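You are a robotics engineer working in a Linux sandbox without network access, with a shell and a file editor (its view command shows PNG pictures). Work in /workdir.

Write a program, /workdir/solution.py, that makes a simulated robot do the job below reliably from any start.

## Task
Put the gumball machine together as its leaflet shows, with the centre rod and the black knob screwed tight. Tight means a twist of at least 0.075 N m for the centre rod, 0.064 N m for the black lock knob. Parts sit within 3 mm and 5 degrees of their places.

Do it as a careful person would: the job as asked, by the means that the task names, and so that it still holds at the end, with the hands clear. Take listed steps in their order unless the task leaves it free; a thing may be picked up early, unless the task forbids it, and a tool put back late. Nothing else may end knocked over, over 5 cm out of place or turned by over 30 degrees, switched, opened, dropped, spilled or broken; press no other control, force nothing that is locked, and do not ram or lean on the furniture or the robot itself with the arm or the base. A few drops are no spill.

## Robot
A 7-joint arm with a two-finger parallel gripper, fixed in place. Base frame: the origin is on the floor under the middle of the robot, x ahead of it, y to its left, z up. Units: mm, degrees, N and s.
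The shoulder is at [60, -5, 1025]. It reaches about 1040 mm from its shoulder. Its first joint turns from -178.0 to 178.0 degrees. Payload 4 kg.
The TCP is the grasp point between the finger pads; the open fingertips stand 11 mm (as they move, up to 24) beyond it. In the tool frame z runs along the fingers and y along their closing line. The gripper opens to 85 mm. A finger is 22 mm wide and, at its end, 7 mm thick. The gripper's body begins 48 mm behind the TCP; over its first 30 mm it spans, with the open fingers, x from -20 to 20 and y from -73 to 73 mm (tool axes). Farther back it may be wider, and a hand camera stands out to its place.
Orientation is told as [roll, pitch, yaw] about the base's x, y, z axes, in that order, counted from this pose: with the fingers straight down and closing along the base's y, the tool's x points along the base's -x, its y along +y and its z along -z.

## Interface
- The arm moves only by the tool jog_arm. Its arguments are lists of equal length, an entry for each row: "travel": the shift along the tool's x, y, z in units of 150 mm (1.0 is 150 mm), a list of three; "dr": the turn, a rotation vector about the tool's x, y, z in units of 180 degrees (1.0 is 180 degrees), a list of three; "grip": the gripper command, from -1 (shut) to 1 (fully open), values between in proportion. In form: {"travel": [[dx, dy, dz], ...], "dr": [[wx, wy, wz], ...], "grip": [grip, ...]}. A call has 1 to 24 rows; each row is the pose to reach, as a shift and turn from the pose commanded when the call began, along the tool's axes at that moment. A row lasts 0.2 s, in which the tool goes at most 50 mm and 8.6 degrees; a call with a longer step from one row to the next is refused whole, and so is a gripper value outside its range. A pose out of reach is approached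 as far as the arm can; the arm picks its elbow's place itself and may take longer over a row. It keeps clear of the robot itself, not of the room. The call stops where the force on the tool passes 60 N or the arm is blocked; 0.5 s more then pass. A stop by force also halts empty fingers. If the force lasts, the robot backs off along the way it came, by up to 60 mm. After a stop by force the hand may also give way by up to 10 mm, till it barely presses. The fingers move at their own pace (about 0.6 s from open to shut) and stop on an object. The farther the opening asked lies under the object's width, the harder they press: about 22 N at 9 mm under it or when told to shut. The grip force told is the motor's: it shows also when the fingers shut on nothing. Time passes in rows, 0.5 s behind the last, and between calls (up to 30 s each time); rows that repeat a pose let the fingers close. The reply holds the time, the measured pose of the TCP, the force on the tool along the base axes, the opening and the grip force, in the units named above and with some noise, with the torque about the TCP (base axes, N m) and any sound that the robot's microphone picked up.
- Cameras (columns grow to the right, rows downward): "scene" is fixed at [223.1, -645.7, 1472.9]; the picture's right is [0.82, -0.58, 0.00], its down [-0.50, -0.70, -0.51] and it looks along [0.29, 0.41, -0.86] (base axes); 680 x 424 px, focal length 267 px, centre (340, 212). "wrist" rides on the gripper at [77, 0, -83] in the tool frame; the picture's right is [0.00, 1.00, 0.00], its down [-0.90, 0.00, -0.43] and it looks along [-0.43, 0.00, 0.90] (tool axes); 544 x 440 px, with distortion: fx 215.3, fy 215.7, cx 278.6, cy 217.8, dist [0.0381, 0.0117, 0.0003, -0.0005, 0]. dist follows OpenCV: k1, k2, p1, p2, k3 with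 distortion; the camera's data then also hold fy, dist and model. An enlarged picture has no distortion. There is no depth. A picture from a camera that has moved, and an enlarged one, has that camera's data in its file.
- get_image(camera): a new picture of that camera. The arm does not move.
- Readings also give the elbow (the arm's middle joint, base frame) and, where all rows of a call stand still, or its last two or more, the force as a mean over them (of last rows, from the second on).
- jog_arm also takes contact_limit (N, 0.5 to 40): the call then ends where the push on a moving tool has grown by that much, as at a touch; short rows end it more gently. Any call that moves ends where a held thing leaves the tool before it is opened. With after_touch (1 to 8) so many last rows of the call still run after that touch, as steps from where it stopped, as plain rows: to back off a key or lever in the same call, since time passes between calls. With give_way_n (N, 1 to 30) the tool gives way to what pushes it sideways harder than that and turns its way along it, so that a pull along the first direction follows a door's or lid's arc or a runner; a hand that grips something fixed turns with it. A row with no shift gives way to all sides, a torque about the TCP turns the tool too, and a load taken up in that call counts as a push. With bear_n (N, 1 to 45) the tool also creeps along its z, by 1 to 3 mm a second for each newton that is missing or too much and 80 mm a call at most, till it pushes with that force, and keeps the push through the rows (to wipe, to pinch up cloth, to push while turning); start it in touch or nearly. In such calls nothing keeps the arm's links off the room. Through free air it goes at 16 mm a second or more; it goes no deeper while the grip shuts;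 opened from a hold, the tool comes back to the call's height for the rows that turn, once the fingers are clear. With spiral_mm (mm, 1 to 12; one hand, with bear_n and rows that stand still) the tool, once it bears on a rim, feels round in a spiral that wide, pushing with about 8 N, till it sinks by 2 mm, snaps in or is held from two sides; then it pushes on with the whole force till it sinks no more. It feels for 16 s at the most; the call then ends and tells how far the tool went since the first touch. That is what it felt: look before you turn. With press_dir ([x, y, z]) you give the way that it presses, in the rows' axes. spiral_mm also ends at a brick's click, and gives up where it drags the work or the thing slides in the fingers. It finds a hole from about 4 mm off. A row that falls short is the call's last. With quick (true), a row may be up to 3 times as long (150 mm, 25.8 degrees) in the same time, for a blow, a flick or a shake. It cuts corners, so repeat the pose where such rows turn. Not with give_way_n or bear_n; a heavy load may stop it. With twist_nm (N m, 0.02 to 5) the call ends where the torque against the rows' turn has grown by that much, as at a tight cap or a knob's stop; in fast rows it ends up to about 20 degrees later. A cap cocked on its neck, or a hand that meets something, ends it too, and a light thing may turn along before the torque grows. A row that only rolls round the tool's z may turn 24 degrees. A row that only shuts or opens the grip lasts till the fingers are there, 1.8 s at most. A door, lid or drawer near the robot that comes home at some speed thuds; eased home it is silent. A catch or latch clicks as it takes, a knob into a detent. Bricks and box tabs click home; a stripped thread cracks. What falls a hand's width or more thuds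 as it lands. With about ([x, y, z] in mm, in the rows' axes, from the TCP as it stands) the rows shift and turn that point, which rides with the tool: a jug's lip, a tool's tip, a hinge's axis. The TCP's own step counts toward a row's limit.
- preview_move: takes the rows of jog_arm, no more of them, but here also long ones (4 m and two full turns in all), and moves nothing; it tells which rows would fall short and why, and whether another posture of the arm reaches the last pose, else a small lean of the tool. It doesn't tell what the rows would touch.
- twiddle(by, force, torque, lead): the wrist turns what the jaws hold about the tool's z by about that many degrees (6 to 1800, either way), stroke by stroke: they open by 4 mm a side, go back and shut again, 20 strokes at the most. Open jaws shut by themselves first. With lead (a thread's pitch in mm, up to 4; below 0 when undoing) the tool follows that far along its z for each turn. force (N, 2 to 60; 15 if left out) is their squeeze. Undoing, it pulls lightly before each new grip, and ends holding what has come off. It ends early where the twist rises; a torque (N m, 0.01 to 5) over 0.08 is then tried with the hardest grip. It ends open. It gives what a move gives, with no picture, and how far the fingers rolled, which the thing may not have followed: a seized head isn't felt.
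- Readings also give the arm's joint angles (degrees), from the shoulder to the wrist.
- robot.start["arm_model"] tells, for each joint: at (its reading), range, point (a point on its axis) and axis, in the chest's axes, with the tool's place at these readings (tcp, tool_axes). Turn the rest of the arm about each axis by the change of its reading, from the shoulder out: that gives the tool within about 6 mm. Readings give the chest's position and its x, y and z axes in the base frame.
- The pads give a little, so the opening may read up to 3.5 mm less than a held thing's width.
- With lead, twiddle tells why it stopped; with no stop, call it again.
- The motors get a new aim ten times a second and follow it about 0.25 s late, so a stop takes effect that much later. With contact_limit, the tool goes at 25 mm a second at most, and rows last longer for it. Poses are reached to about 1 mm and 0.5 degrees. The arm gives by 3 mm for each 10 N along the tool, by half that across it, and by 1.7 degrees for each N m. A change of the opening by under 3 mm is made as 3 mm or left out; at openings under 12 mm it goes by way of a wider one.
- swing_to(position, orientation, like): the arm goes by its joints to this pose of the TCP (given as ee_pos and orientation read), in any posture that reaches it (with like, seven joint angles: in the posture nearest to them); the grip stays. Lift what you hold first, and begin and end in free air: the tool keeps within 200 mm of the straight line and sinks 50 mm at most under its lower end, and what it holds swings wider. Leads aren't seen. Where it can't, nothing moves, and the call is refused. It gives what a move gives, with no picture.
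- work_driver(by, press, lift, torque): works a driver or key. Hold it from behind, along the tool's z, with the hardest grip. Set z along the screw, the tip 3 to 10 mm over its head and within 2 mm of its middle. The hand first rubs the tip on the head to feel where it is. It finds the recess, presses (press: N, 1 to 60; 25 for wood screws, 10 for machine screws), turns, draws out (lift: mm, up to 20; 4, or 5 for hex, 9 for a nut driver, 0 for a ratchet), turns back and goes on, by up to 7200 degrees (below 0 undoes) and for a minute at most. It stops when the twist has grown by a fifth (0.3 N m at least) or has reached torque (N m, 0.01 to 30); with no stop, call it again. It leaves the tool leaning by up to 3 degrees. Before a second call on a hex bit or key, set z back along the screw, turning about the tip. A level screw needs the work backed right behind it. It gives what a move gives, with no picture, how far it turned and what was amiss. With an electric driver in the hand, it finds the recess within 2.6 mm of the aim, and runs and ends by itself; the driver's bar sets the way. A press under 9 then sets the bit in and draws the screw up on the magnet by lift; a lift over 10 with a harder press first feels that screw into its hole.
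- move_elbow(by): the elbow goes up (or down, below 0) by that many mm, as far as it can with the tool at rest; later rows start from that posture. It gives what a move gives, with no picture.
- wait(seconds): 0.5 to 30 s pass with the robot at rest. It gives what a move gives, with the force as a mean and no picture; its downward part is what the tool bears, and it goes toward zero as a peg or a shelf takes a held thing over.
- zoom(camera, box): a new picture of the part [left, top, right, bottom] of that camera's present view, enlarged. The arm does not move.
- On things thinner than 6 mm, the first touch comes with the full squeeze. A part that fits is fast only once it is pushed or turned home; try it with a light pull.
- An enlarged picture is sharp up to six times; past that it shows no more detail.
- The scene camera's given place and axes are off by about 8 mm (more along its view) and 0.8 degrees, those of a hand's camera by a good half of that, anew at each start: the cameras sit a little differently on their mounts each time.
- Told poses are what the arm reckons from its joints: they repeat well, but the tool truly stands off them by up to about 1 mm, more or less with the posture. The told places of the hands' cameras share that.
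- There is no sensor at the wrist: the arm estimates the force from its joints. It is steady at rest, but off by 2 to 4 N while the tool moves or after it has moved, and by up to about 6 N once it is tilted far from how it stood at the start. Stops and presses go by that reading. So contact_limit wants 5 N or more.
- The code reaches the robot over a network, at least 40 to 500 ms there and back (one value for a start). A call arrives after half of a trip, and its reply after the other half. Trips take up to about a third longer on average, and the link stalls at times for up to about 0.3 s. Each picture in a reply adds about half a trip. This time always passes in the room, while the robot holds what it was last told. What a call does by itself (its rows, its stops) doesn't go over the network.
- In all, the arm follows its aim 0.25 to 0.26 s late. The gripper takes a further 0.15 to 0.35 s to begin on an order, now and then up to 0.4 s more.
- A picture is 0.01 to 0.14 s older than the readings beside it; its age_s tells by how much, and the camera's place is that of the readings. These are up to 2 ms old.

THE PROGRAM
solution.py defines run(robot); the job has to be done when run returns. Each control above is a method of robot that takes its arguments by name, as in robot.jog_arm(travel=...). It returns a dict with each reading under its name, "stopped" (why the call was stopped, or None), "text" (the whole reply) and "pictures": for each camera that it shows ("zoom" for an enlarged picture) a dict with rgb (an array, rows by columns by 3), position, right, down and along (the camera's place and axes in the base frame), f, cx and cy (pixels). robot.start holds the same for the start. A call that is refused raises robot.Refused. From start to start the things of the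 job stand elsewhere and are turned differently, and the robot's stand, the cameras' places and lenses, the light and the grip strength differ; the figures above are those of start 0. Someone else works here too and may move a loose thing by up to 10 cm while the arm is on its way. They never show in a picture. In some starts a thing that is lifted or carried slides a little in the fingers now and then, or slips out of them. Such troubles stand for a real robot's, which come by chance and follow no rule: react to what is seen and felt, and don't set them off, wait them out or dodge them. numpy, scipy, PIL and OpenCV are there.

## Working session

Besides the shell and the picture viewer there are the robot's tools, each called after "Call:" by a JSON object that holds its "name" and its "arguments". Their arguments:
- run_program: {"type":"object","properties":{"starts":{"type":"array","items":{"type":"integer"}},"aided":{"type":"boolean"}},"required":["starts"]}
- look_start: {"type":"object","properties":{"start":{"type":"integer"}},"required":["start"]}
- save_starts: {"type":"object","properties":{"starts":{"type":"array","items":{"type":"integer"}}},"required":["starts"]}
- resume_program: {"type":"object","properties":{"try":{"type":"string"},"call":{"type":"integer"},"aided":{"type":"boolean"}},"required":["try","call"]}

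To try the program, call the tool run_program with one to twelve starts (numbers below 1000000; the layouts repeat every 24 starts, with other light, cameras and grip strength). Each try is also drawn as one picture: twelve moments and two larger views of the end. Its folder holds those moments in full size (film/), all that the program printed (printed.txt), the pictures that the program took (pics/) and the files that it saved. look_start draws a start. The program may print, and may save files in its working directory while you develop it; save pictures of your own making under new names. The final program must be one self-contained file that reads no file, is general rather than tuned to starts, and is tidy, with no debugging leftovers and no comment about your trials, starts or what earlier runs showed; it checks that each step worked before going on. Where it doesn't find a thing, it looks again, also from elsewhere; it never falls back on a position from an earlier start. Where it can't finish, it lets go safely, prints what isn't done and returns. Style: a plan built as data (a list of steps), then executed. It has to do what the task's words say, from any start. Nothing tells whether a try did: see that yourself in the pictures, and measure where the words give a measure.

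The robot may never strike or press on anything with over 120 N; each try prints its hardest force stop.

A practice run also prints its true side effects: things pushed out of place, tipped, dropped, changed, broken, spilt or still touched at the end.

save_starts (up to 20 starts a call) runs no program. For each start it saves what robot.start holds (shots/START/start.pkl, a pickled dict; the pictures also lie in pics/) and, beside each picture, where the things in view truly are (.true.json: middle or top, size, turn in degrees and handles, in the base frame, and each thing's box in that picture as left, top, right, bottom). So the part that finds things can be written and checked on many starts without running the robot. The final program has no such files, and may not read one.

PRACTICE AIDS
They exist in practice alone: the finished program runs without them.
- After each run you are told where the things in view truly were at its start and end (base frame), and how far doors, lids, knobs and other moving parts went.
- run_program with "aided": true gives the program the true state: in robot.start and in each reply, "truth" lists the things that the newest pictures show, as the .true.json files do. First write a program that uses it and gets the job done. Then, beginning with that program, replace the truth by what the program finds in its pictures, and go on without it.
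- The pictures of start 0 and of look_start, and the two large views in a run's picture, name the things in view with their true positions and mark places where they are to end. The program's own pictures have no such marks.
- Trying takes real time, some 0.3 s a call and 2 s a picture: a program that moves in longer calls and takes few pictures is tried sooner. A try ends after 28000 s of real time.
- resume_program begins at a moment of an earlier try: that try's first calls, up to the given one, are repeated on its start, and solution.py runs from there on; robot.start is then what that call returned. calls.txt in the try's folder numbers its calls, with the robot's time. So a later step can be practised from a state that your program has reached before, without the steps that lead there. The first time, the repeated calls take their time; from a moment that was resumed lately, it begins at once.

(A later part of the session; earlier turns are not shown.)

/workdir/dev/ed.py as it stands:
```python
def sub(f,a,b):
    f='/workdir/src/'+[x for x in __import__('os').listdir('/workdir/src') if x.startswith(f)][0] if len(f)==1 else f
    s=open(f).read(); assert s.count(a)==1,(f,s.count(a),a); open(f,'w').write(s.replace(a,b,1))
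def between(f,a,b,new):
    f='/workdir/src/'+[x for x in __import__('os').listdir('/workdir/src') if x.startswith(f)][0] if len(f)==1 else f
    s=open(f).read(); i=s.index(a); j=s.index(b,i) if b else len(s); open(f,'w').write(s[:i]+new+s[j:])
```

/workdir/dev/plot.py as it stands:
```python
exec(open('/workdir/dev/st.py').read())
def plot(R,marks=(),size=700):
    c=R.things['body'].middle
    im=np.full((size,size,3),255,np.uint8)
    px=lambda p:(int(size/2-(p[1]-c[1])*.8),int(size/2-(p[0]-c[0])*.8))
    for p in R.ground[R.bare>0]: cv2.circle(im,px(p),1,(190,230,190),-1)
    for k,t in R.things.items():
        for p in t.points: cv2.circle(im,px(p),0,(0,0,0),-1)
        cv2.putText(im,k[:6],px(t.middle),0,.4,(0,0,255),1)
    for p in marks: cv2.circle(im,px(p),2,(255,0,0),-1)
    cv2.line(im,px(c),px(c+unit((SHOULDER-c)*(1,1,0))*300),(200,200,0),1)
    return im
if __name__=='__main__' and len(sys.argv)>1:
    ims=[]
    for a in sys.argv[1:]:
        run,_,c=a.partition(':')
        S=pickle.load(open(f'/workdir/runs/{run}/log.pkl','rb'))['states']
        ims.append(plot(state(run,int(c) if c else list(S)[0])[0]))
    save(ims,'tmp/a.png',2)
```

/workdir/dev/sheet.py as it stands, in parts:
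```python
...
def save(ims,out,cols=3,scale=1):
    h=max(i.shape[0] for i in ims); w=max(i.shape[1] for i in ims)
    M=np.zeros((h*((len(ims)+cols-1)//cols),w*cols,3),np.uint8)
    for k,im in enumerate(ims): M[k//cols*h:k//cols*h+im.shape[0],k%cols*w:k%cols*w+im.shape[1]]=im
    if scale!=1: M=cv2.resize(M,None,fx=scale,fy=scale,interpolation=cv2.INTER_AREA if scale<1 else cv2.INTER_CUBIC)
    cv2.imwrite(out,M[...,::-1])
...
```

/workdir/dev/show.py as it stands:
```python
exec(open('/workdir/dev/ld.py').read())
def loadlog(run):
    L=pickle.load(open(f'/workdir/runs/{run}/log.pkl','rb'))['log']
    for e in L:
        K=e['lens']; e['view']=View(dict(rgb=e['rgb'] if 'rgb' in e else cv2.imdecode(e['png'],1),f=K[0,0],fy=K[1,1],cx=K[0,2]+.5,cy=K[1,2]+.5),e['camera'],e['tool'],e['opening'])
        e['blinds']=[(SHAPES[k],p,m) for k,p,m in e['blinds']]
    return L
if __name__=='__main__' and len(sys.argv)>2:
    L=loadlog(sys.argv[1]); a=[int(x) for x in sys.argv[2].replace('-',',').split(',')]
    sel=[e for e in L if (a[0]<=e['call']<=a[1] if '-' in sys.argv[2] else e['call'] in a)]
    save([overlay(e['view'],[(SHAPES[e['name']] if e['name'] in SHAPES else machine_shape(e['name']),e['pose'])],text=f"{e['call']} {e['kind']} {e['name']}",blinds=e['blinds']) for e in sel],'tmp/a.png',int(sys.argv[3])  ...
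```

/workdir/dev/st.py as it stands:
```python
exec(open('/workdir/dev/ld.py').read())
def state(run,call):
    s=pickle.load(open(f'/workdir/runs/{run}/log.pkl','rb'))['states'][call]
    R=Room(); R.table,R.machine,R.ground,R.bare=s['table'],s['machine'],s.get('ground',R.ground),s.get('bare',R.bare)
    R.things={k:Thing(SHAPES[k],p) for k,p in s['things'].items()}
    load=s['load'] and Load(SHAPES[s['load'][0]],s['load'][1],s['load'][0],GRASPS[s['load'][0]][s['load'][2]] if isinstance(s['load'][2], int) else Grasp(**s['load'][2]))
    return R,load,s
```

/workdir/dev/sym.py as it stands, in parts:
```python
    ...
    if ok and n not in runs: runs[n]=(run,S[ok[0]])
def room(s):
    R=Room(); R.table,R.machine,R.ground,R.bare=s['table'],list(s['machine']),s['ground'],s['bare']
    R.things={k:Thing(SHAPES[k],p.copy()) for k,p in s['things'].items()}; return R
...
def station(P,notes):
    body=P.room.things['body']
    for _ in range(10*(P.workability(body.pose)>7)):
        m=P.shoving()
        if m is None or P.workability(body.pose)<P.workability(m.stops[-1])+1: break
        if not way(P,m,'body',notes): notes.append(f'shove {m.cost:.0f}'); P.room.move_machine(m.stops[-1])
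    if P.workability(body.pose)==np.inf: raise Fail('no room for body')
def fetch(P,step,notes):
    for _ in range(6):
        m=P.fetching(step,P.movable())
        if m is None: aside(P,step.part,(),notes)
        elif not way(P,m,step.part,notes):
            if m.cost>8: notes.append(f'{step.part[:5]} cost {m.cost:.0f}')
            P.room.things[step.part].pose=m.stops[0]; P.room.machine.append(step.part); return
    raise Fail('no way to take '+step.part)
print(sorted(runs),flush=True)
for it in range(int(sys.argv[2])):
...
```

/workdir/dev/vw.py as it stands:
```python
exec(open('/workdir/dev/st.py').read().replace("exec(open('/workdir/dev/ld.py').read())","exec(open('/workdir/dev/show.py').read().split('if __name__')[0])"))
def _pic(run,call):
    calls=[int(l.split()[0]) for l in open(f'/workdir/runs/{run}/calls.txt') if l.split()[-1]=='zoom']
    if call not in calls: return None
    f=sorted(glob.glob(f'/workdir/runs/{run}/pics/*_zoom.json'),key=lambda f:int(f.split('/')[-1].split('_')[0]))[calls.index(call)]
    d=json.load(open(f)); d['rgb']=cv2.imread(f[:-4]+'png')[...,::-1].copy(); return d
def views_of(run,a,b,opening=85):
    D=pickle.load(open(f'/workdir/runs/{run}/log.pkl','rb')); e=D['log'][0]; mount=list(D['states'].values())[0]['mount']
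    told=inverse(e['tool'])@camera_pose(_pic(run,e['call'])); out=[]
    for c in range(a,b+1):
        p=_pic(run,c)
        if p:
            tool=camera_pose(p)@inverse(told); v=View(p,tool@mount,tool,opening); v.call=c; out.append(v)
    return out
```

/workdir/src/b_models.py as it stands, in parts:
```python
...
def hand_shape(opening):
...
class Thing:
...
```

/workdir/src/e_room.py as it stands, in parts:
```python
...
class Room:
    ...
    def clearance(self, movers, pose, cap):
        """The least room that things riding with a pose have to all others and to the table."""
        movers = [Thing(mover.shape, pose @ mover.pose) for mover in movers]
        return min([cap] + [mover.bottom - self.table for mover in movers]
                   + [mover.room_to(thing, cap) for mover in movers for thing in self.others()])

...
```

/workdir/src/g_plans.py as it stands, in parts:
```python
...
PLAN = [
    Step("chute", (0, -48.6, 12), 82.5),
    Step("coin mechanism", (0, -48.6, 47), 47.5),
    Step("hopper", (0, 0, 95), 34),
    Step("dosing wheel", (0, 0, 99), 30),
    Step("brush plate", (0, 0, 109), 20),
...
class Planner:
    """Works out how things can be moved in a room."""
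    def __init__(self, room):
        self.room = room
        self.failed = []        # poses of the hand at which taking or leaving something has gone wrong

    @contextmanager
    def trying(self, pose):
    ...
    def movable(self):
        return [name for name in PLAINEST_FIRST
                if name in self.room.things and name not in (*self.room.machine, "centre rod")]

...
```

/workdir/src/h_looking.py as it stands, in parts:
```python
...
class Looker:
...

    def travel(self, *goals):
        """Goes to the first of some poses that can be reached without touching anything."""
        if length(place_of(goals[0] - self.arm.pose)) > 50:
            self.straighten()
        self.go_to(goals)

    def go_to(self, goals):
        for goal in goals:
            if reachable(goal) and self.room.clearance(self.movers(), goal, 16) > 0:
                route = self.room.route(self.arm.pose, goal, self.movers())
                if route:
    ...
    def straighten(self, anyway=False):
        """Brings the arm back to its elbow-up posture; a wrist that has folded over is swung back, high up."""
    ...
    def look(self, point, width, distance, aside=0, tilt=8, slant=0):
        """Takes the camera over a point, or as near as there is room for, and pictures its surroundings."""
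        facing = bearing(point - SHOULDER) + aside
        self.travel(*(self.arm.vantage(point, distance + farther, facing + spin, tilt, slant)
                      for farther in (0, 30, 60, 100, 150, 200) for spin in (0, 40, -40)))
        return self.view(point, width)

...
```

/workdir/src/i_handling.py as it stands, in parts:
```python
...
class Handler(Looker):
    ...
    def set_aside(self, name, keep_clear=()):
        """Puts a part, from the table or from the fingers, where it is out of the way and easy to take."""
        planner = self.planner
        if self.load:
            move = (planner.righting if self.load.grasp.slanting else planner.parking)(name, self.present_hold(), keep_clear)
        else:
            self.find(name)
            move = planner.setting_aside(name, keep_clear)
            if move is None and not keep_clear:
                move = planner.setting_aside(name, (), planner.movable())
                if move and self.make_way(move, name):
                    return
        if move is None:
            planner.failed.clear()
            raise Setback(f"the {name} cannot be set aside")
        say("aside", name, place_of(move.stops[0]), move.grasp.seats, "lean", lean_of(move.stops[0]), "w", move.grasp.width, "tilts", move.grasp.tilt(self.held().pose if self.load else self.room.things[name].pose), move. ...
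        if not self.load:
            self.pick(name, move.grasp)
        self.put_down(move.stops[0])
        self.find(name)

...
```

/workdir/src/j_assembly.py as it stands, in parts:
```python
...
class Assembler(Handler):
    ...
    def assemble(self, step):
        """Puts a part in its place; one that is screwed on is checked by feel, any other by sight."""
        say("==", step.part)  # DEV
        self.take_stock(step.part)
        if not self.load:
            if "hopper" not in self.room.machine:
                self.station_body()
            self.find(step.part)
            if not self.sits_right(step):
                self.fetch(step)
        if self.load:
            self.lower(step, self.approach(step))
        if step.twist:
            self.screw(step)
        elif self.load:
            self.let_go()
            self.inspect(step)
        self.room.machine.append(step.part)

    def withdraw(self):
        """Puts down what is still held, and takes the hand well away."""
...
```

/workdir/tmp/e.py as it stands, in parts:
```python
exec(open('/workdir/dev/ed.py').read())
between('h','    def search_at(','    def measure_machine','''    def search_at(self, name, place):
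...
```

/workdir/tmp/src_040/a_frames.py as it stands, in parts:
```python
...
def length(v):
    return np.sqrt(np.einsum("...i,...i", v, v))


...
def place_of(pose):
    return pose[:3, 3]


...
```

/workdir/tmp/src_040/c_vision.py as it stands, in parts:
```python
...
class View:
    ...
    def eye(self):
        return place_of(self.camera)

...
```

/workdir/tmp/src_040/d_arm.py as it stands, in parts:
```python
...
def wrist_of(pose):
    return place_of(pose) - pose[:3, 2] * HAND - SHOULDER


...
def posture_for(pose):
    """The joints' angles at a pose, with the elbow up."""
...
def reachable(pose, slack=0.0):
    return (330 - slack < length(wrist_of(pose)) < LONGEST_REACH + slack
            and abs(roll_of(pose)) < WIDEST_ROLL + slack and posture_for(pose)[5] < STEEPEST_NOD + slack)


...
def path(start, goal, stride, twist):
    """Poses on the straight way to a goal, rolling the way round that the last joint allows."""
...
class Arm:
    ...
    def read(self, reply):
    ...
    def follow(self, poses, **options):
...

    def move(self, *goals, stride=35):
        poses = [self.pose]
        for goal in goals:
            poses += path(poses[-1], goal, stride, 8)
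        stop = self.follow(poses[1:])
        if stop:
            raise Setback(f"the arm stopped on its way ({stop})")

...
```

Call:
{"name": "run_program", "arguments": {"starts": [76,78,80,84,85,86,87,88,89,90,91,79]}}

```text
start 76: the program ran to its end; ended at 999 s after 371 calls; force stops 0; side effects: none; picture: runs/043_start76/film.png
truly, at the start (base frame, mm): red machine body middle [452.0, -517.0, 804.0], turned -143.0 degrees; gumball chute middle [250.0, -519.0, 761.0], turned -134.0 degrees; coin mechanism middle [355.0, -415.0, 762.0], turned 109.0 degrees; red hopper middle [550.0, -242.0, 756.0], turned 38.0 degrees; white dosing wheel middle [282.0, -718.0, 755.0], turned -134.0 degrees; silver brush plate middle [192.0, -624.0, 751.0], turned -134.0 degrees; clear globe middle [687.0, -361.0, 796.0], turned -40.0 degrees; red globe lid middle [384.0, -649.0, 757.0], turned -134.0 degrees; centre rod middle [548.0, -421.0, 812.0], turned -135.0 degrees; black lock knob middle [416.0, -313.0, 753.0], turned 118.0 degrees; grey parts tray middle [283.0, -646.0, 748.0], turned -134.0 degrees; grey parts tray middle [576.0, -343.0, 749.0], turned -135.0 degrees
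truly, at the end (base frame, mm): red machine body middle [452.0, -517.0, 804.0], turned -143.0 degrees; gumball chute middle [416.0, -469.0, 769.0], turned -143.0 degrees; coin mechanism middle [416.0, -469.0, 810.0], turned -143.0 degrees; red hopper middle [454.0, -519.0, 847.0], turned 14.0 degrees; white dosing wheel middle [454.0, -520.0, 850.0], turned -143.0 degrees; silver brush plate middle [454.0, -519.0, 856.0], turned -144.0 degrees; clear globe middle [454.0, -519.0, 903.0], turned -63.0 degrees; red globe lid middle [454.0, -520.0, 962.0], turned -128.0 degrees; black lock knob middle [454.0, -519.0, 986.0], turned 65.0 degrees
The machine is put together.
FINISHED
real 1756 cpu 57 MB 208

start 78: the program ran to its end; ended at 996 s after 377 calls; force stops 0; side effects: none; picture: runs/043_start78/film.png
truly, at the start (base frame, mm): red machine body middle [380.0, -590.0, 804.0], turned 30.0 degrees; gumball chute middle [280.0, -455.0, 757.0], turned -55.0 degrees; coin mechanism middle [217.0, -487.0, 762.0], turned 156.0 degrees; red hopper middle [472.0, -350.0, 756.0], turned -47.0 degrees; white dosing wheel middle [179.0, -754.0, 755.0], turned -40.0 degrees; silver brush plate middle [83.0, -641.0, 751.0], turned -163.0 degrees; clear globe middle [571.0, -457.0, 796.0], turned -135.0 degrees; red globe lid middle [267.0, -687.0, 757.0], turned -135.0 degrees; centre rod middle [468.0, -473.0, 812.0], turned -136.0 degrees; black lock knob middle [412.0, -433.0, 753.0], turned 141.0 degrees; grey parts tray middle [498.0, -396.0, 749.0], turned -136.0 degrees
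truly, at the end (base frame, mm): red machine body middle [356.0, -552.0, 804.0], turned -180.0 degrees; gumball chute middle [356.0, -492.0, 769.0], turned -180.0 degrees; coin mechanism middle [356.0, -492.0, 810.0], turned -180.0 degrees; red hopper middle [356.0, -555.0, 847.0], turned -77.0 degrees; white dosing wheel middle [357.0, -554.0, 850.0], turned -60.0 degrees; silver brush plate middle [356.0, -555.0, 856.0], turned 180.0 degrees; clear globe middle [357.0, -555.0, 903.0], turned -150.0 degrees; red globe lid middle [356.0, -554.0, 962.0], turned -120.0 degrees; black lock knob middle [357.0, -555.0, 986.0], turned 64.0 degrees; grey parts tray middle [498.0, -396.0, 749.0], turned -136.0 degrees
The machine is put together.
FINISHED
real 1851 cpu 83 MB 205

start 80: the program ran to its end; ended at 954 s after 359 calls; force stops 0; side effects: none; picture: runs/043_start80/film.png
truly, at the start (base frame, mm): red machine body middle [432.0, -576.0, 804.0], turned -118.0 degrees; gumball chute middle [284.0, -459.0, 757.0], turned -64.0 degrees; coin mechanism middle [266.0, -615.0, 767.0], turned -135.0 degrees; red hopper middle [517.0, -283.0, 756.0], turned -137.0 degrees; white dosing wheel middle [282.0, -792.0, 755.0], turned 115.0 degrees; silver brush plate middle [146.0, -660.0, 751.0], turned -135.0 degrees; clear globe middle [651.0, -393.0, 796.0], turned -95.0 degrees; red globe lid middle [338.0, -687.0, 757.0], turned -135.0 degrees; centre rod middle [518.0, -452.0, 812.0], turned -137.0 degrees; black lock knob middle [452.0, -383.0, 753.0], turned -137.0 degrees; orange t-shirt middle [780.0, -225.0, 766.0], its own corners (two of the hem, then the upper outer ends) [[798.0, -218.0, 741.0], [733.0, -201.0, 741.0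], [692.0, -191.0, 745.0], [878.0, -230.0, 741.0]], the middle of its top edge [698.0, -144.0, 741.0], 24% lying open; grey parts tray middle [548.0, -375.0, 749.0], turned -137.0 degrees
truly, at the end (base frame, mm): red machine body middle [388.0, -509.0, 804.0], turned -120.0 degrees; gumball chute middle [336.0, -480.0, 769.0], turned -120.0 degrees; coin mechanism middle [336.0, -479.0, 810.0], turned -120.0 degrees; red hopper middle [391.0, -510.0, 847.0], turned -167.0 degrees; white dosing wheel middle [391.0, -511.0, 850.0], turned 120.0 degrees; silver brush plate middle [390.0, -511.0, 856.0], turned -121.0 degrees; clear globe middle [391.0, -509.0, 903.0], turned -125.0 degrees; red globe lid middle [391.0, -511.0, 962.0], turned -121.0 degrees; centre rod middle [390.0, -511.0, 923.0], turned -151.0 degrees; black lock knob middle [390.0, -511.0, 986.0], turned -153.0 degrees
Setback: the machine was not seen where it was.
The machine is put together.
FINISHED
real 1776 cpu 74 MB 203

start 84: the program ran to its end; ended at 1088 s after 395 calls; force stops 0; side effects: none; picture: runs/043_start84/film.png
truly, at the start (base frame, mm): red machine body middle [352.0, -553.0, 804.0], turned 50.0 degrees; gumball chute middle [255.0, -464.0, 757.0], turned -63.0 degrees; coin mechanism middle [164.0, -568.0, 767.0], turned 104.0 degrees; red hopper middle [443.0, -299.0, 756.0], turned -135.0 degrees; white dosing wheel middle [202.0, -796.0, 755.0], turned -84.0 degrees; silver brush plate middle [76.0, -660.0, 751.0], turned -135.0 degrees; clear globe middle [571.0, -422.0, 796.0], turned -150.0 degrees; red globe lid middle [270.0, -659.0, 758.0], turned 103.0 degrees; centre rod middle [448.0, -467.0, 812.0], turned -135.0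 degrees; black lock knob middle [374.0, -386.0, 753.0], turned -39.0 degrees; grey parts tray middle [476.0, -390.0, 749.0], turned -135.0 degrees; orange t-shirt middle [709.0, -225.0, 766.0], its own corners (two of the hem, then the upper outer ends) [[727.0, -218.0, 741.0], [662.0, -201.0, 741.0], [621.0, -191.0, 745.0], [808.0, -230.0, 741.0]], the middle of its top edge [628.0, -144.0, 741.0], 24% lying open
truly, at the end (base frame, mm): red machine body middle [335.0, -548.0, 804.0], turned 171.0 degrees; gumball chute middle [345.0, -489.0, 769.0], turned 171.0 degrees; coin mechanism middle [345.0, -489.0, 810.0], turned 171.0 degrees; red hopper middle [336.0, -551.0, 847.0], turned -159.0 degrees; white dosing wheel middle [335.0, -551.0, 850.0], turned -70.0 degrees; silver brush plate middle [335.0, -551.0, 856.0], turned 170.0 degrees; clear globe middle [335.0, -551.0, 903.0], turned -160.0 degrees; red globe lid middle [335.0, -551.0, 962.0], turned 109.0 degrees; black lock knob middle [335.0, -551.0, 986.0], turned -62.0 degrees; grey parts tray middle [476.0, -390.0, 749.0], turned -135.0 degrees
truly, parts that move: drawer lock key turns from 0 (shut) to 90 (open) degrees: 0 at the start, 0 to 0 on the way, 0 at the end
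Setback: the chute is not where it was.
[88] SHOW found chute [ 273.9 -405.1  756.6] lean 5.0
The machine is put together.
FINISHED
real 2025 cpu 132 MB 207

start 85: the program ran to its end; ended at 927 s after 354 calls; force stops 1, the hardest at 60 N; side effects: none; picture: runs/043_start85/film.png
truly, at the start (base frame, mm): red machine body middle [314.0, -525.0, 804.0], turned -141.0 degrees; gumball chute middle [237.0, -388.0, 757.0], turned 136.0 degrees; coin mechanism middle [160.0, -580.0, 767.0], turned -135.0 degrees; red hopper middle [403.0, -249.0, 756.0], turned -135.0 degrees; white dosing wheel middle [114.0, -720.0, 755.0], turned -53.0 degrees; silver brush plate middle [40.0, -624.0, 751.0], turned -135.0 degrees; clear globe middle [494.0, -364.0, 796.0], turned -143.0 degrees; red globe lid middle [277.0, -672.0, 758.0], turned 60.0 degrees; centre rod middle [410.0, -418.0, 812.0], turned -135.0 degrees; black lock knob middle [288.0, -298.0, 753.0], turned -72.0 degrees; grey parts tray middle [438.0, -340.0, 749.0], turned -135.0 degrees; grey parts tray middle [131.0, -647.0, 748.0], turned -135.0 degrees
truly, at the end (base frame, mm): red machine body middle [314.0, -525.0, 804.0], turned -141.0 degrees; gumball chute middle [276.0, -479.0, 769.0], turned -141.0 degrees; coin mechanism middle [276.0, -478.0, 810.0], turned -141.0 degrees; red hopper middle [316.0, -527.0, 847.0], turned -154.0 degrees; white dosing wheel middle [316.0, -527.0, 850.0], turned -22.0 degrees; silver brush plate middle [315.0, -527.0, 856.0], turned -142.0 degrees; clear globe middle [315.0, -527.0, 903.0], turned -165.0 degrees; red globe lid middle [316.0, -527.0, 962.0], turned 69.0 degrees; black lock knob middle [316.0, -527.0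, 986.0], turned -91.0 degrees; grey parts tray middle [438.0, -340.0, 749.0], turned -135.0 degrees
[85] STOP jog_arm stopped in row 8: the force on the tool passed its limit at  F [0.8, -1.
Setback: the arm stopped on its way (stopped in row 8: the force on the tool passed its limit at 60 N (the readings are from after the stop); the commanded pose is now the measured one).
The machine is put together.
FINISHED
real 1696 cpu 56 MB 203

start 86: the program ran to its end; ended at 1196 s after 458 calls; force stops 0; side effects: none; picture: runs/043_start86/film.png
truly, at the start (base frame, mm): red machine body middle [241.0, -458.0, 804.0], turned 41.0 degrees; gumball chute middle [231.0, -626.0, 761.0], turned -15.0 degrees; coin mechanism middle [143.0, -540.0, 766.0], turned -2.0 degrees; red hopper middle [415.0, -263.0, 756.0], turned -140.0 degrees; white dosing wheel middle [183.0, -714.0, 755.0], turned -147.0 degrees; silver brush plate middle [7.0, -607.0, 751.0], turned 19.0 degrees; clear globe middle [511.0, -378.0, 796.0], turned -140.0 degrees; red globe lid middle [382.0, -572.0, 753.0], turned -128.0 degrees; centre rod middle [406.0, -431.0, 812.0], turned -140.0 degrees; black lock knob middle [378.0, -390.0, 753.0], turned -126.0 degrees; grey parts tray middle [441.0, -356.0, 749.0], turned -140.0 degrees; orange t-shirt middle [674.0, -190.0, 766.0], its own corners (two of the hem, then the upper outer ends) [[692.0, -183.0, 741.0], [627.0, -166.0, 741.0], [586.0, -156.0, 745.0], [772.0, -195.0, 741.0]], the middle of its top edge [592.0, -109.0, 741.0], 24% lying open
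truly, at the end (base frame, mm): red machine body middle [253.0, -455.0, 804.0], turned 162.0 degrees; red hopper middle [252.0, -458.0, 847.0], turned -173.0 degrees; white dosing wheel middle [251.0, -458.0, 850.0], turned -79.0 degrees; silver brush plate middle [251.0, -458.0, 856.0], turned 162.0 degrees; clear globe middle [252.0, -459.0, 903.0], turned -158.0 degrees; red globe lid middle [252.0, -458.0, 962.0], turned -135.0 degrees; black lock knob middle [252.0, -457.0, 986.0], turned -142.0 degrees; grey parts tray middle [441.0, -356.0, 749.0], turned -140.0 degrees
truly, parts that move: drawer lock key turns from 0 (shut) to 90 (open) degrees: 0 at the start, 0 to 0 on the way, 0 at the end
[154] STOP jog_arm stopped in row 9: the held thing left the tool; the commande F [1.0, 0.
Setback: the arm stopped on its way (stopped in row 9: the held thing left the tool; the commanded pose is now the measured one).
[166] SHOW found coin mechanism [ 107.1 -622.   766.4] lean 7.4
The machine is put together.
FINISHED
real 2050 cpu 122 MB 210

start 87: the program ran to its end; ended at 953 s after 344 calls; force stops 0; side effects: none; picture: runs/043_start87/film.png
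truly, at the start (base frame, mm): red machine body middle [473.0, -470.0, 804.0], turned -133.0 degrees; gumball chute middle [370.0, -390.0, 757.0], turned -90.0 degrees; coin mechanism middle [294.0, -448.0, 766.0], turned -178.0 degrees; red hopper middle [579.0, -208.0, 756.0], turned -136.0 degrees; white dosing wheel middle [365.0, -713.0, 755.0], turned 14.0 degrees; silver brush plate middle [240.0, -593.0, 751.0], turned -134.0 degrees; clear globe middle [684.0, -315.0, 796.0], turned -136.0 degrees; red globe lid middle [405.0, -581.0, 757.0], turned 21.0 degrees; centre rod middle [583.0, -376.0, 812.0], turned -136.0 degrees; black lock knob middle [618.0, -418.0, 753.0], turned 44.0 degrees; grey parts tray middle [331.0, -615.0, 748.0], turned -134.0 degrees
truly, at the end (base frame, mm): red machine body middle [473.0, -470.0, 804.0], turned -133.0 degrees; gumball chute middle [429.0, -430.0, 769.0], turned -133.0 degrees; coin mechanism middle [429.0, -430.0, 810.0], turned -133.0 degrees; red hopper middle [476.0, -472.0, 847.0], turned -158.0 degrees; white dosing wheel middle [476.0, -473.0, 850.0], turned -13.0 degrees; silver brush plate middle [475.0, -472.0, 856.0], turned -133.0 degrees; clear globe middle [476.0, -472.0, 903.0], turned -148.0 degrees; red globe lid middle [476.0, -472.0, 962.0], turned 39.0 degrees; black lock knob middle [475.0, -472.0, 986.0], turned -11.0 degrees
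The machine is put together.
FINISHED
real 1776 cpu 55 MB 207

start 88: the program ran to its end; ended at 956 s after 383 calls; force stops 0; side effects: none; picture: runs/043_start88/film.png
truly, at the start (base frame, mm): red machine body middle [402.0, -530.0, 804.0], turned -141.0 degrees; gumball chute middle [348.0, -690.0, 761.0], turned 35.0 degrees; coin mechanism middle [299.0, -427.0, 762.0], turned -113.0 degrees; red hopper middle [473.0, -247.0, 756.0], turned -135.0 degrees; white dosing wheel middle [221.0, -761.0, 755.0], turned 119.0 degrees; silver brush plate middle [89.0, -628.0, 751.0], turned -165.0 degrees; clear globe middle [580.0, -353.0, 796.0], turned -135.0 degrees; red globe lid middle [292.0, -631.0, 757.0], turned 134.0 degrees; centre rod middle [479.0, -415.0, 812.0], turned -135.0 degrees; black lock knob middle [541.0, -478.0, 753.0], turned 31.0 degrees; drawer lock key middle [-346.0, -520.0, 828.0], turned to 0.0 degrees (shut 0.0, open 90.0); coin middle [-371.0, -608.0, 821.0], turned -9.0 degrees; coin middle [-396.0, -564.0, 823.0], turned 153.0 degrees; coin middle [-389.0, -626.0, 821.0], turned -147.0 degrees; coin middle [-415.0, -582.0, 823.0], turned -152.0 degrees; grey parts tray middle [204.0, -658.0, 748.0], turned -131.0 degrees
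truly, at the end (base frame, mm): red machine body middle [402.0, -530.0, 804.0], turned -141.0 degrees; gumball chute middle [364.0, -484.0, 769.0], turned -141.0 degrees; coin mechanism middle [365.0, -483.0, 810.0], turned -141.0 degrees; red hopper middle [404.0, -533.0, 847.0], turned -171.0 degrees; white dosing wheel middle [404.0, -533.0, 850.0], turned 99.0 degrees; silver brush plate middle [405.0, -532.0, 856.0], turned -142.0 degrees; clear globe middle [405.0, -532.0, 903.0], turned -156.0 degrees; red globe lid middle [404.0, -532.0, 962.0], turned 143.0 degrees; black lock knob middle [404.0, -533.0, 986.0], turned 25.0 degrees; grey parts tray middle [508.0, -337.0, 749.0], turned -135.0 degrees
truly, parts that move: drawer lock key turns from 0 (shut) to 90 (open) degrees: 0 at the start, 0 to 0 on the way, 0 at the end
The machine is put together.
FINISHED
real 1763 cpu 58 MB 206

start 89: the program ran to its end; ended at 1030 s after 349 calls; force stops 0; side effects: none; picture: runs/043_start89/film.png
truly, at the start (base frame, mm): red machine body middle [346.0, -546.0, 804.0], turned -50.0 degrees; gumball chute middle [182.0, -406.0, 757.0], turned -83.0 degrees; coin mechanism middle [172.0, -560.0, 766.0], turned 90.0 degrees; red hopper middle [431.0, -273.0, 756.0], turned -135.0 degrees; white dosing wheel middle [157.0, -761.0, 755.0], turned 94.0 degrees; silver brush plate middle [66.0, -632.0, 751.0], turned -140.0 degrees; clear globe middle [536.0, -379.0, 796.0], turned -135.0 degrees; red globe lid middle [239.0, -634.0, 758.0], turned -13.0 degrees; centre rod middle [435.0, -441.0, 812.0], turned -135.0 degrees; black lock knob middle [368.0, -395.0, 753.0], turned -22.0 degrees; grey parts tray middle [155.0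, -662.0, 748.0], turned -140.0 degrees; grey parts tray middle [464.0, -363.0, 749.0], turned -135.0 degrees
truly, at the end (base frame, mm): red machine body middle [346.0, -546.0, 804.0], turned -50.0 degrees; gumball chute middle [301.0, -585.0, 769.0], turned -50.0 degrees; coin mechanism middle [301.0, -585.0, 810.0], turned -50.0 degrees; red hopper middle [349.0, -544.0, 847.0], turned -154.0 degrees; white dosing wheel middle [349.0, -544.0, 850.0], turned 71.0 degrees; silver brush plate middle [348.0, -544.0, 856.0], turned -50.0 degrees; clear globe middle [349.0, -544.0, 903.0], turned -155.0 degrees; red globe lid middle [349.0, -544.0, 962.0], turned -2.0 degrees; black lock knob middle [348.0, -544.0, 986.0], turned -131.0 degrees; grey parts tray middle [464.0, -363.0, 749.0], turned -135.0 degrees
The machine is put together.
FINISHED
real 1798 cpu 58 MB 208

start 90: the program ran to its end; ended at 874 s after 343 calls; force stops 0; side effects: none; picture: runs/043_start90/film.png
truly, at the start (base frame, mm): red machine body middle [247.0, -531.0, 804.0], turned -56.0 degrees; gumball chute middle [98.0, -587.0, 761.0], turned -135.0 degrees; coin mechanism middle [158.0, -647.0, 767.0], turned -135.0 degrees; red hopper middle [378.0, -338.0, 756.0], turned 68.0 degrees; white dosing wheel middle [128.0, -787.0, 755.0], turned -135.0 degrees; silver brush plate middle [38.0, -692.0, 751.0], turned -135.0 degrees; clear globe middle [534.0, -424.0, 796.0], turned -104.0 degrees; red globe lid middle [241.0, -720.0, 757.0], turned -7.0 degrees; centre rod middle [407.0, -491.0, 812.0], turned -135.0 degrees; black lock knob middle [450.0, -559.0, 753.0], turned -22.0 degrees; grey parts tray middle [435.0, -414.0, 749.0], turned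 -135.0 degrees
truly, at the end (base frame, mm): red machine body middle [248.0, -531.0, 804.0], turned -56.0 degrees; gumball chute middle [198.0, -565.0, 769.0], turned -56.0 degrees; coin mechanism middle [198.0, -564.0, 810.0], turned -56.0 degrees; red hopper middle [250.0, -529.0, 847.0], turned 56.0 degrees; white dosing wheel middle [251.0, -529.0, 850.0], turned -176.0 degrees; silver brush plate middle [250.0, -529.0, 856.0], turned -57.0 degrees; clear globe middle [250.0, -529.0, 903.0], turned -130.0 degrees; red globe lid middle [250.0, -529.0, 962.0], turned 0.0 degrees; centre rod middle [250.0, -529.0, 923.0], turned -146.0 degrees; black lock knob middle [250.0, -529.0, 986.0], turned 44.0 degrees; grey parts tray middle [435.0, -414.0, 749.0], turned -135.0 degrees
truly, parts that move: drawer lock key turns from 0 (shut) to 90 (open) degrees: 0 at the start, 0 to 0 on the way, 0 at the end
The machine is put together.
FINISHED
real 1696 cpu 57 MB 204

start 91: the program ran to its end; ended at 944 s after 405 calls; force stops 0; side effects: none; picture: runs/043_start91/film.png
truly, at the start (base frame, mm): red machine body middle [441.0, -501.0, 804.0], turned -132.0 degrees; gumball chute middle [318.0, -427.0, 757.0], turned 69.0 degrees; coin mechanism middle [254.0, -502.0, 767.0], turned 114.0 degrees; red hopper middle [548.0, -237.0, 756.0], turned -138.0 degrees; white dosing wheel middle [305.0, -759.0, 755.0], turned -62.0 degrees; silver brush plate middle [182.0, -624.0, 751.0], turned -135.0 degrees; clear globe middle [656.0, -378.0, 796.0], turned 123.0 degrees; red globe lid middle [373.0, -652.0, 757.0], turned -135.0 degrees; centre rod middle [545.0, -406.0, 812.0], turned -138.0 degrees; black lock knob middle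 [587.0, -461.0, 753.0], turned -173.0 degrees; grey parts tray middle [578.0, -330.0, 749.0], turned -138.0 degrees; grey parts tray middle [272.0, -647.0, 748.0], turned -135.0 degrees
truly, at the end (base frame, mm): red machine body middle [441.0, -501.0, 804.0], turned -132.0 degrees; gumball chute middle [396.0, -461.0, 769.0], turned -132.0 degrees; coin mechanism middle [396.0, -461.0, 810.0], turned -132.0 degrees; red hopper middle [443.0, -503.0, 847.0], turned -165.0 degrees; white dosing wheel middle [443.0, -503.0, 850.0], turned -12.0 degrees; silver brush plate middle [443.0, -503.0, 856.0], turned -132.0 degrees; clear globe middle [443.0, -503.0, 903.0], turned 99.0 degrees; red globe lid middle [443.0, -503.0, 962.0], turned -130.0 degrees; black lock knob middle [443.0, -503.0, 986.0], turned 133.0 degrees
truly, parts that move: drawer lock key turns from 0 (shut) to 90 (open) degrees: 0 at the start, 0 to 0 on the way, 0 at the end
[53] SHOW found globe [ 610.7 -349.8  795.7] lean 0.0
Setback: the fingers did not get hold of the coin mechanism.
The machine is put together.
FINISHED
real 1839 cpu 77 MB 212

start 79: the program ran to its end; ended at 915 s after 390 calls; force stops 0; side effects: none; picture: runs/043_start79/film.png
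truly, at the start (base frame, mm): red machine body middle [300.0, -572.0, 804.0], turned -141.0 degrees; gumball chute middle [92.0, -586.0, 761.0], turned 53.0 degrees; coin mechanism middle [210.0, -433.0, 762.0], turned -158.0 degrees; red hopper middle [384.0, -324.0, 756.0], turned -1.0 degrees; white dosing wheel middle [170.0, -817.0, 755.0], turned -86.0 degrees; silver brush plate middle [40.0, -695.0, 751.0], turned -135.0 degrees; clear globe middle [523.0, -437.0, 796.0], turned 173.0 degrees; red globe lid middle [246.0, -713.0, 758.0], turned 180.0 degrees; centre rod middle [402.0, -484.0, 812.0], turned -136.0 degrees; black lock knob middle [445.0, -527.0, 753.0], turned -59.0 degrees; grey parts tray middle [431.0, -406.0, 749.0], turned -136.0 degrees; orange t-shirt middle [674.0, -261.0, 766.0], its own corners (two of the hem, then the upper outer ends) [[692.0, -254.0, 741.0], [627.0, -237.0, 741.0], [586.0, -226.0, 745.0], [772.0, -265.0, 741.0]], the middle of its top edge [592.0, -180.0, 741.0], 24% lying open
truly, at the end (base frame, mm): red machine body middle [300.0, -572.0, 804.0], turned -141.0 degrees; gumball chute middle [262.0, -525.0, 769.0], turned -141.0 degrees; coin mechanism middle [262.0, -525.0, 810.0], turned -141.0 degrees; red hopper middle [301.0, -574.0, 847.0], turned -23.0 degrees; white dosing wheel middle [301.0, -574.0, 850.0], turned -21.0 degrees; silver brush plate middle [301.0, -574.0, 856.0], turned -141.0 degrees; clear globe middle [300.0, -573.0, 903.0], turned 152.0 degrees; red globe lid middle [301.0, -574.0, 962.0], turned -172.0 degrees; black lock knob middle [301.0, -574.0, 986.0], turned -66.0 degrees; grey parts tray middle [431.0, -406.0, 749.0], turned -136.0 degrees
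Setback: the fingers did not get hold of the chute.
The machine is put together.
FINISHED
real 1715 cpu 61 MB 209
```

```bash
cd /workdir; dev/L 043_start85 60 100 260; dev/L 043_start80 0 999 130 | grep -B4 -A1 SETBACK;  dev/L 043_start91 0 999 150 | grep -B5 -A7 SETBACK; dev/L 043_start79 0 999 150 | grep -B5 -A7 SETBACK; grep -c . tmp/sym1.txt; grep "FAIL\|SLANT" tmp/sym1.txt
```

```text
[62] closed 0.0 off [-0.2  0.3  0.4] False
[64] held chute sup 0.57 seen 0.99 d [-0.1  0.4 -0.6] rot [ 0.2 -0.  -0.2]
[67] mark body sup 0.65 seen 1.00 d [-0.2 -1.   0. ] rot [0. 0. 0.]
[69] held chute sup 0.70 seen 0.95 d [0.2 0.1 0.2] rot [0.1 0.3 0.2]
[77] down to -0.5 force [3.  1.9 2.3]
[84] sight chute sup 0.66 seen 0.72 d [-0.7  0.7  0.4] rot [-0.4 -0.5 -0.9]
[84] rests [ 1.  -0.3 -0.2] 0.9 -0.9
[84] == coin mechanism
[84] workability 0.9
[85] STOP jog_arm stopped in row 8: the force on the tool passed its limit at  F [0.8, -1.1, -0.5] J [-70  33   2 103   2  29 -11]
[85] SETBACK the arm stopped on its way (stopped in row 8: the force on the tool passed its limit at 60 N (the readings are from after the stop); the commanded pose is now the measured one)
[86] == coin mechanism
[86] workability 0.9
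[90] sight coin  sup 0.53 seen 1.00 d [-0.5 -0.9  0.8] rot [-0.4  0.2  0.2]
[90] grasp 0.6 roll 40.9 tilt 14.0
[93] sight coin  sup 0.70 seen 1.00 d [ 0.3 -0.1  0. ] rot [-0.1  0.1 -0. ]
[99] closed 0.0 off [-0.1 -0.3  0.2] False
---
[45] mark body sup 0.09 seen 1.00 d [-0.  -2.3 -0. ] rot [-0. -0. -0.]
[47] seek 0 sup 0.60 seen 1.00 d [-45.1  67.2   0. ] rot [-0.  -0.  -1.6]
[55] fronts [64.8 51.3 53.3 48.7]
[55] machine 0 sup 0.65 seen 1.00 d [ 0.5 -0.1 -0. ] rot [-0.  0. -0.]
[55] SETBACK the machine was not seen where it was
[55] workability 0.2
[89] workability 0.8
[93] sight coin  sup 0.72 seen 1.00 d [ 0.5 -0.   0.3] rot [ 0.3  0.2 -0. ]
[93] grasp 2.7 roll -105.6 tilt 19.0
[96] sight coin  sup 0.73 seen 1.00 d [-0.4 -0.1  0. ] rot [-0.  0. -0.]
[101] closed 10.4 off [ 2.2 -0.5  6.6] True
[103] SETBACK the fingers did not get hold of the coin mechanism
[103] == coin mechanism
[103] workability 0.8
[109] sight coin  sup 0.72 seen 1.00 d [0.4 0.1 0.5] rot [ 0. -0.  0.]
[114] sight coin  sup 0.71 seen 1.00 d [-0.2  0.2  0.1] rot [-0.2  0.  -0.1]
[114] aside coin mechanism [ 374.7 -376.   739.6] False lean 0.0 w 5 tilts 11.7 0.0 cost 1.2
[117] sight coin  sup 0.71 seen 1.00 d [-0.1 -0.2 -0. ] rot [-0.   0.   0.5]
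[123] closed -1.0 off [ 0.5  0.1 -0.2] False
[44] workability 0.6
[48] sight chute sup 0.70 seen 1.00 d [ 0.2 -0.5 -0.3] rot [-0.5 -1.6  0.1]
[48] grasp 2.0 roll -136.1 tilt 14.0
[51] sight chute sup 0.74 seen 1.00 d [ 0.2 -0.3  0. ] rot [-0.1  0.  -0.2]
[55] closed 10.3 off [-0.5  0.1  7.1] True
[57] SETBACK the fingers did not get hold of the chute
[58] == chute
[58] workability 0.6
[63] sight chute sup 0.70 seen 1.00 d [-0.2  0.4  0.5] rot [ 0.2 -0.1  0. ]
[67] sight chute sup 0.69 seen 1.00 d [ 0.3  0.  -0.3] rot [ 0.1 -0.   0. ]
[67] aside chute [ 166.5 -527.3  740.1] False lean 0.0 w 5 tilts 0.6 0.0 cost 1.3
[70] sight chute sup 0.73 seen 0.94 d [-0.  -0.3 -0. ] rot [0.2 0.6 0.3]
[74] closed -1.0 off [ 0.2  0.  -0.1] False
200
92 1 body reach 679 ok ['shove 2', 'aside knob 5 SLANT'] 19s
128 14 knob reach 511 ok ['shove 5', 'aside chute 3', 'aside coin  4', 'aside knob 3 SLANT'] 91s
130 15 knob reach 718 ok ['aside knob 5 SLANT'] 6s
173 17 body reach 537 ok ['aside knob 6 SLANT'] 8s
183 2 body reach 467 FAIL knob cannot be set aside [] 9s
191 15 knob reach 656 ok ['aside knob 6 SLANT'] 6s
207 6 knob reach 605 ok ['shove 6', 'shove 1', 'aside knob 7 SLANT'] 113s
```

```bash
cd /workdir && sed -n 80,90p runs/043_start85/calls.txt; cat > tmp/u.py <<'E'
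exec(open('/workdir/dev/vw.py').read())
run='043_start85'; L=loadlog(run)
e=[e for e in L if e['call']==84][-1]; start=e['tool']; print(start.round(2), np.round(posture_for(start)))
R=state(run,84)[0]
g=[e for e in L if e['call']==90][0]['tool']; print(g.round(2),np.round(posture_for(g)))
movers=[Thing(hand_shape(44),np.eye(4))]
route=R.route(start,g,movers); print(len(route))
poses=[start]
for goal in route: poses+=path(poses[-1],goal,40,8)
for p in poses: print(place_of(p).round(), np.round(posture_for(p)), round(length(wrist_of(p))), round(R.clearance(movers,p,60)))
E
python3 tmp/u.py; grep -h "STOP" runs/0[34]*/log.txt | grep -v "left the tool" | cut -c1-160; grep -l "passed its limit" runs/0[34]*/log.txt
```

```text
80 157.6 s move_elbow
81 159.1 s jog_arm
82 159.3 s zoom
83 161.2 s jog_arm
84 161.4 s zoom
85 164.4 s jog_arm
86 166.2 s jog_arm
87 167.4 s jog_arm
88 167.7 s zoom
89 169.6 s jog_arm
90 169.9 s zoom
[[   0.64   -0.75    0.17  288.  ]
 [  -0.73   -0.66   -0.19 -383.5 ]
 [   0.26    0.     -0.97  846.5 ]
 [   0.      0.      0.      1.  ]] [-61.  26.   0. 118.  -9.  21.  21.]
[[   0.16   -0.99    0.05  218.8 ]
 [  -0.95   -0.17   -0.26 -502.5 ]
 [   0.26   -0.01   -0.96  849.  ]
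 [   0.      0.      0.      1.  ]] [-71.  33.   0. 103.   4.  28. -12.]
3
[ 288. -384.  846.] [-61.  26.   0. 118.  -9.  21.  21.] 387 54
[ 288. -384.  872.] [-61.  23.   0. 117.  -7.  26.  19.] 396 58
[ 274. -407.  872.] [-64.  25.   0. 114.  -5.  27.  13.] 410 52
[ 260. -431.  872.] [-66.  26.   0. 111.  -3.  28.   7.] 424 37
[ 246. -455.  872.] [-68.  28.   0. 108.  -1.  29.   1.] 438 30
[ 233. -479.  872.] [-70.  29.   0. 105.   1.  30.  -5.] 454 23
[ 219. -502.  872.] [-71.  31.   0. 102.   3.  32. -11.] 469 18
[ 219. -502.  849.] [-71.  33.   0. 103.   4.  28. -12.] 463 2
[355] STOP jog_arm stopped in row 4: the force on the tool passed its limit at  F [-2.1, 2.4, 1.0] J [-40  29   8  97  -4  41  -4]
[67] STOP jog_arm stopped in row 12: the arm was blocked; the commanded pose i F [-0.9, 2.5, -5.0] J [-58  60  14  40 -12  82   6]
[85] STOP jog_arm stopped in row 8: the force on the tool passed its limit at  F [0.8, -1.1, -0.5] J [-70  33   2 103   2  29 -11]
runs/032_start33/log.txt
runs/043_start85/log.txt
```

```bash
cd /workdir && python3 - <<'E'
exec(open('/workdir/dev/ed.py').read())
sub('d','''            poses += path(poses[-1], goal, stride, 8)
        stop = self.follow(poses[1:])
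''','''            poses += [*path(poses[-1], goal, stride, 8), goal]
        stop = self.follow(poses[1:-1])
''')
sub('d','''    def move(self, *goals, stride=35):
''','''    def move(self, *goals, stride=35):
        """Goes through poses, with a pause at each so that no corner is cut."""
''')
sub('h','''    def travel(self, *goals):
        """Goes to the first of some poses that can be reached without touching anything."""
        if length(place_of(goals[0] - self.arm.pose)) > 50:
            self.straighten()
        self.go_to(goals)

    def go_to(self, goals):
        for goal in goals:
            if reachable(goal) and self.room.clearance(self.movers(), goal, 16) > 0:
''','''    def travel(self, *goals, room=0):
        """Goes to the first of some poses that has room and can be reached without touching anything."""
        if length(place_of(goals[0] - self.arm.pose)) > 50:
            self.straighten()
        self.go_to(goals, room)

    def go_to(self, goals, room=0):
        for goal in goals:
            if reachable(goal) and self.room.clearance(self.movers(), goal, 16) > room:
''')
sub('h','''                      for farther in (0, 30, 60, 100, 150, 200) for spin in (0, 40, -40)))''','''                      for farther in (0, 15, 30, 60, 100, 150, 200) for spin in (0, 40, -40)), room=10)''')
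sub('g','''        self.failed = []        # poses of the hand at which taking or leaving something has gone wrong
''','''        self.failed = []        # poses of the hand at which taking or leaving something has gone wrong
        self.wedged = []        # parts for which there is no way out of the way
''')
sub('g','''name not in (*self.room.machine, "centre rod")]''','''name not in (*self.room.machine, *self.wedged, "centre rod")]''')
sub('i','''            planner.failed.clear()
''','''            planner.failed, planner.wedged = [], [*planner.wedged, name] if keep_clear else []
''')
sub('j','''        self.room.machine.append(step.part)
''','''        self.room.machine.append(step.part)
        self.planner.wedged.clear()
''')
E
cat > tmp/u.py <<'E'
exec(open('/workdir/dev/plot.py').read().split('if __name__')[0])
src=open('/workdir/dev/sym.py').read()
exec(src[src.index('def room(s)'):src.index('print(sorted(runs)')])
s=pickle.load(open(sys.argv[1],'rb')); R=room(s); P=Planner(R); print(R.machine)
save([plot(R)],'tmp/a.png',1)
P.wedged=['knob']; notes=[]
try:
    station(P,notes)
    for step in PLAN[len(R.machine)-1:]: fetch(P,step,notes); P.wedged=[]
except Fail as e: print('FAIL',e)
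print(notes)
E
rm -f tmp/a.png; python3 tmp/u.py tmp/fail_1_183.pkl; awk '{print $NF}' tmp/sym1.txt | sort -n | tail -5; grep -c . tmp/sym1.txt; grep FAIL tmp/sym1.txt; grep "cost [1-9][0-9]" tmp/sym1.txt | head
```

```text
['body', 'chute', 'coin mechanism', 'hopper', 'dosing wheel', 'brush plate', 'centre rod', 'globe', 'lid']
FAIL knob cannot be set aside
[]
58s
91s
94s
113s
129s
210
183 2 body reach 467 FAIL knob cannot be set aside [] 9s
5 7 brush plate reach 674 ok ['coin  cost 11'] 2s
9 7 coin mechanism reach 460 ok ['coin  cost 12'] 1s
31 7 knob reach 735 ok ['coin  cost 11', 'aside knob 4'] 7s
138 7 lid reach 687 ok ['coin  cost 11'] 4s
155 7 knob reach 597 ok ['coin  cost 11'] 4s
198 7 globe reach 587 ok ['coin  cost 11'] 3s
210 7 brush plate reach 713 ok ['coin  cost 11'] 2s
```

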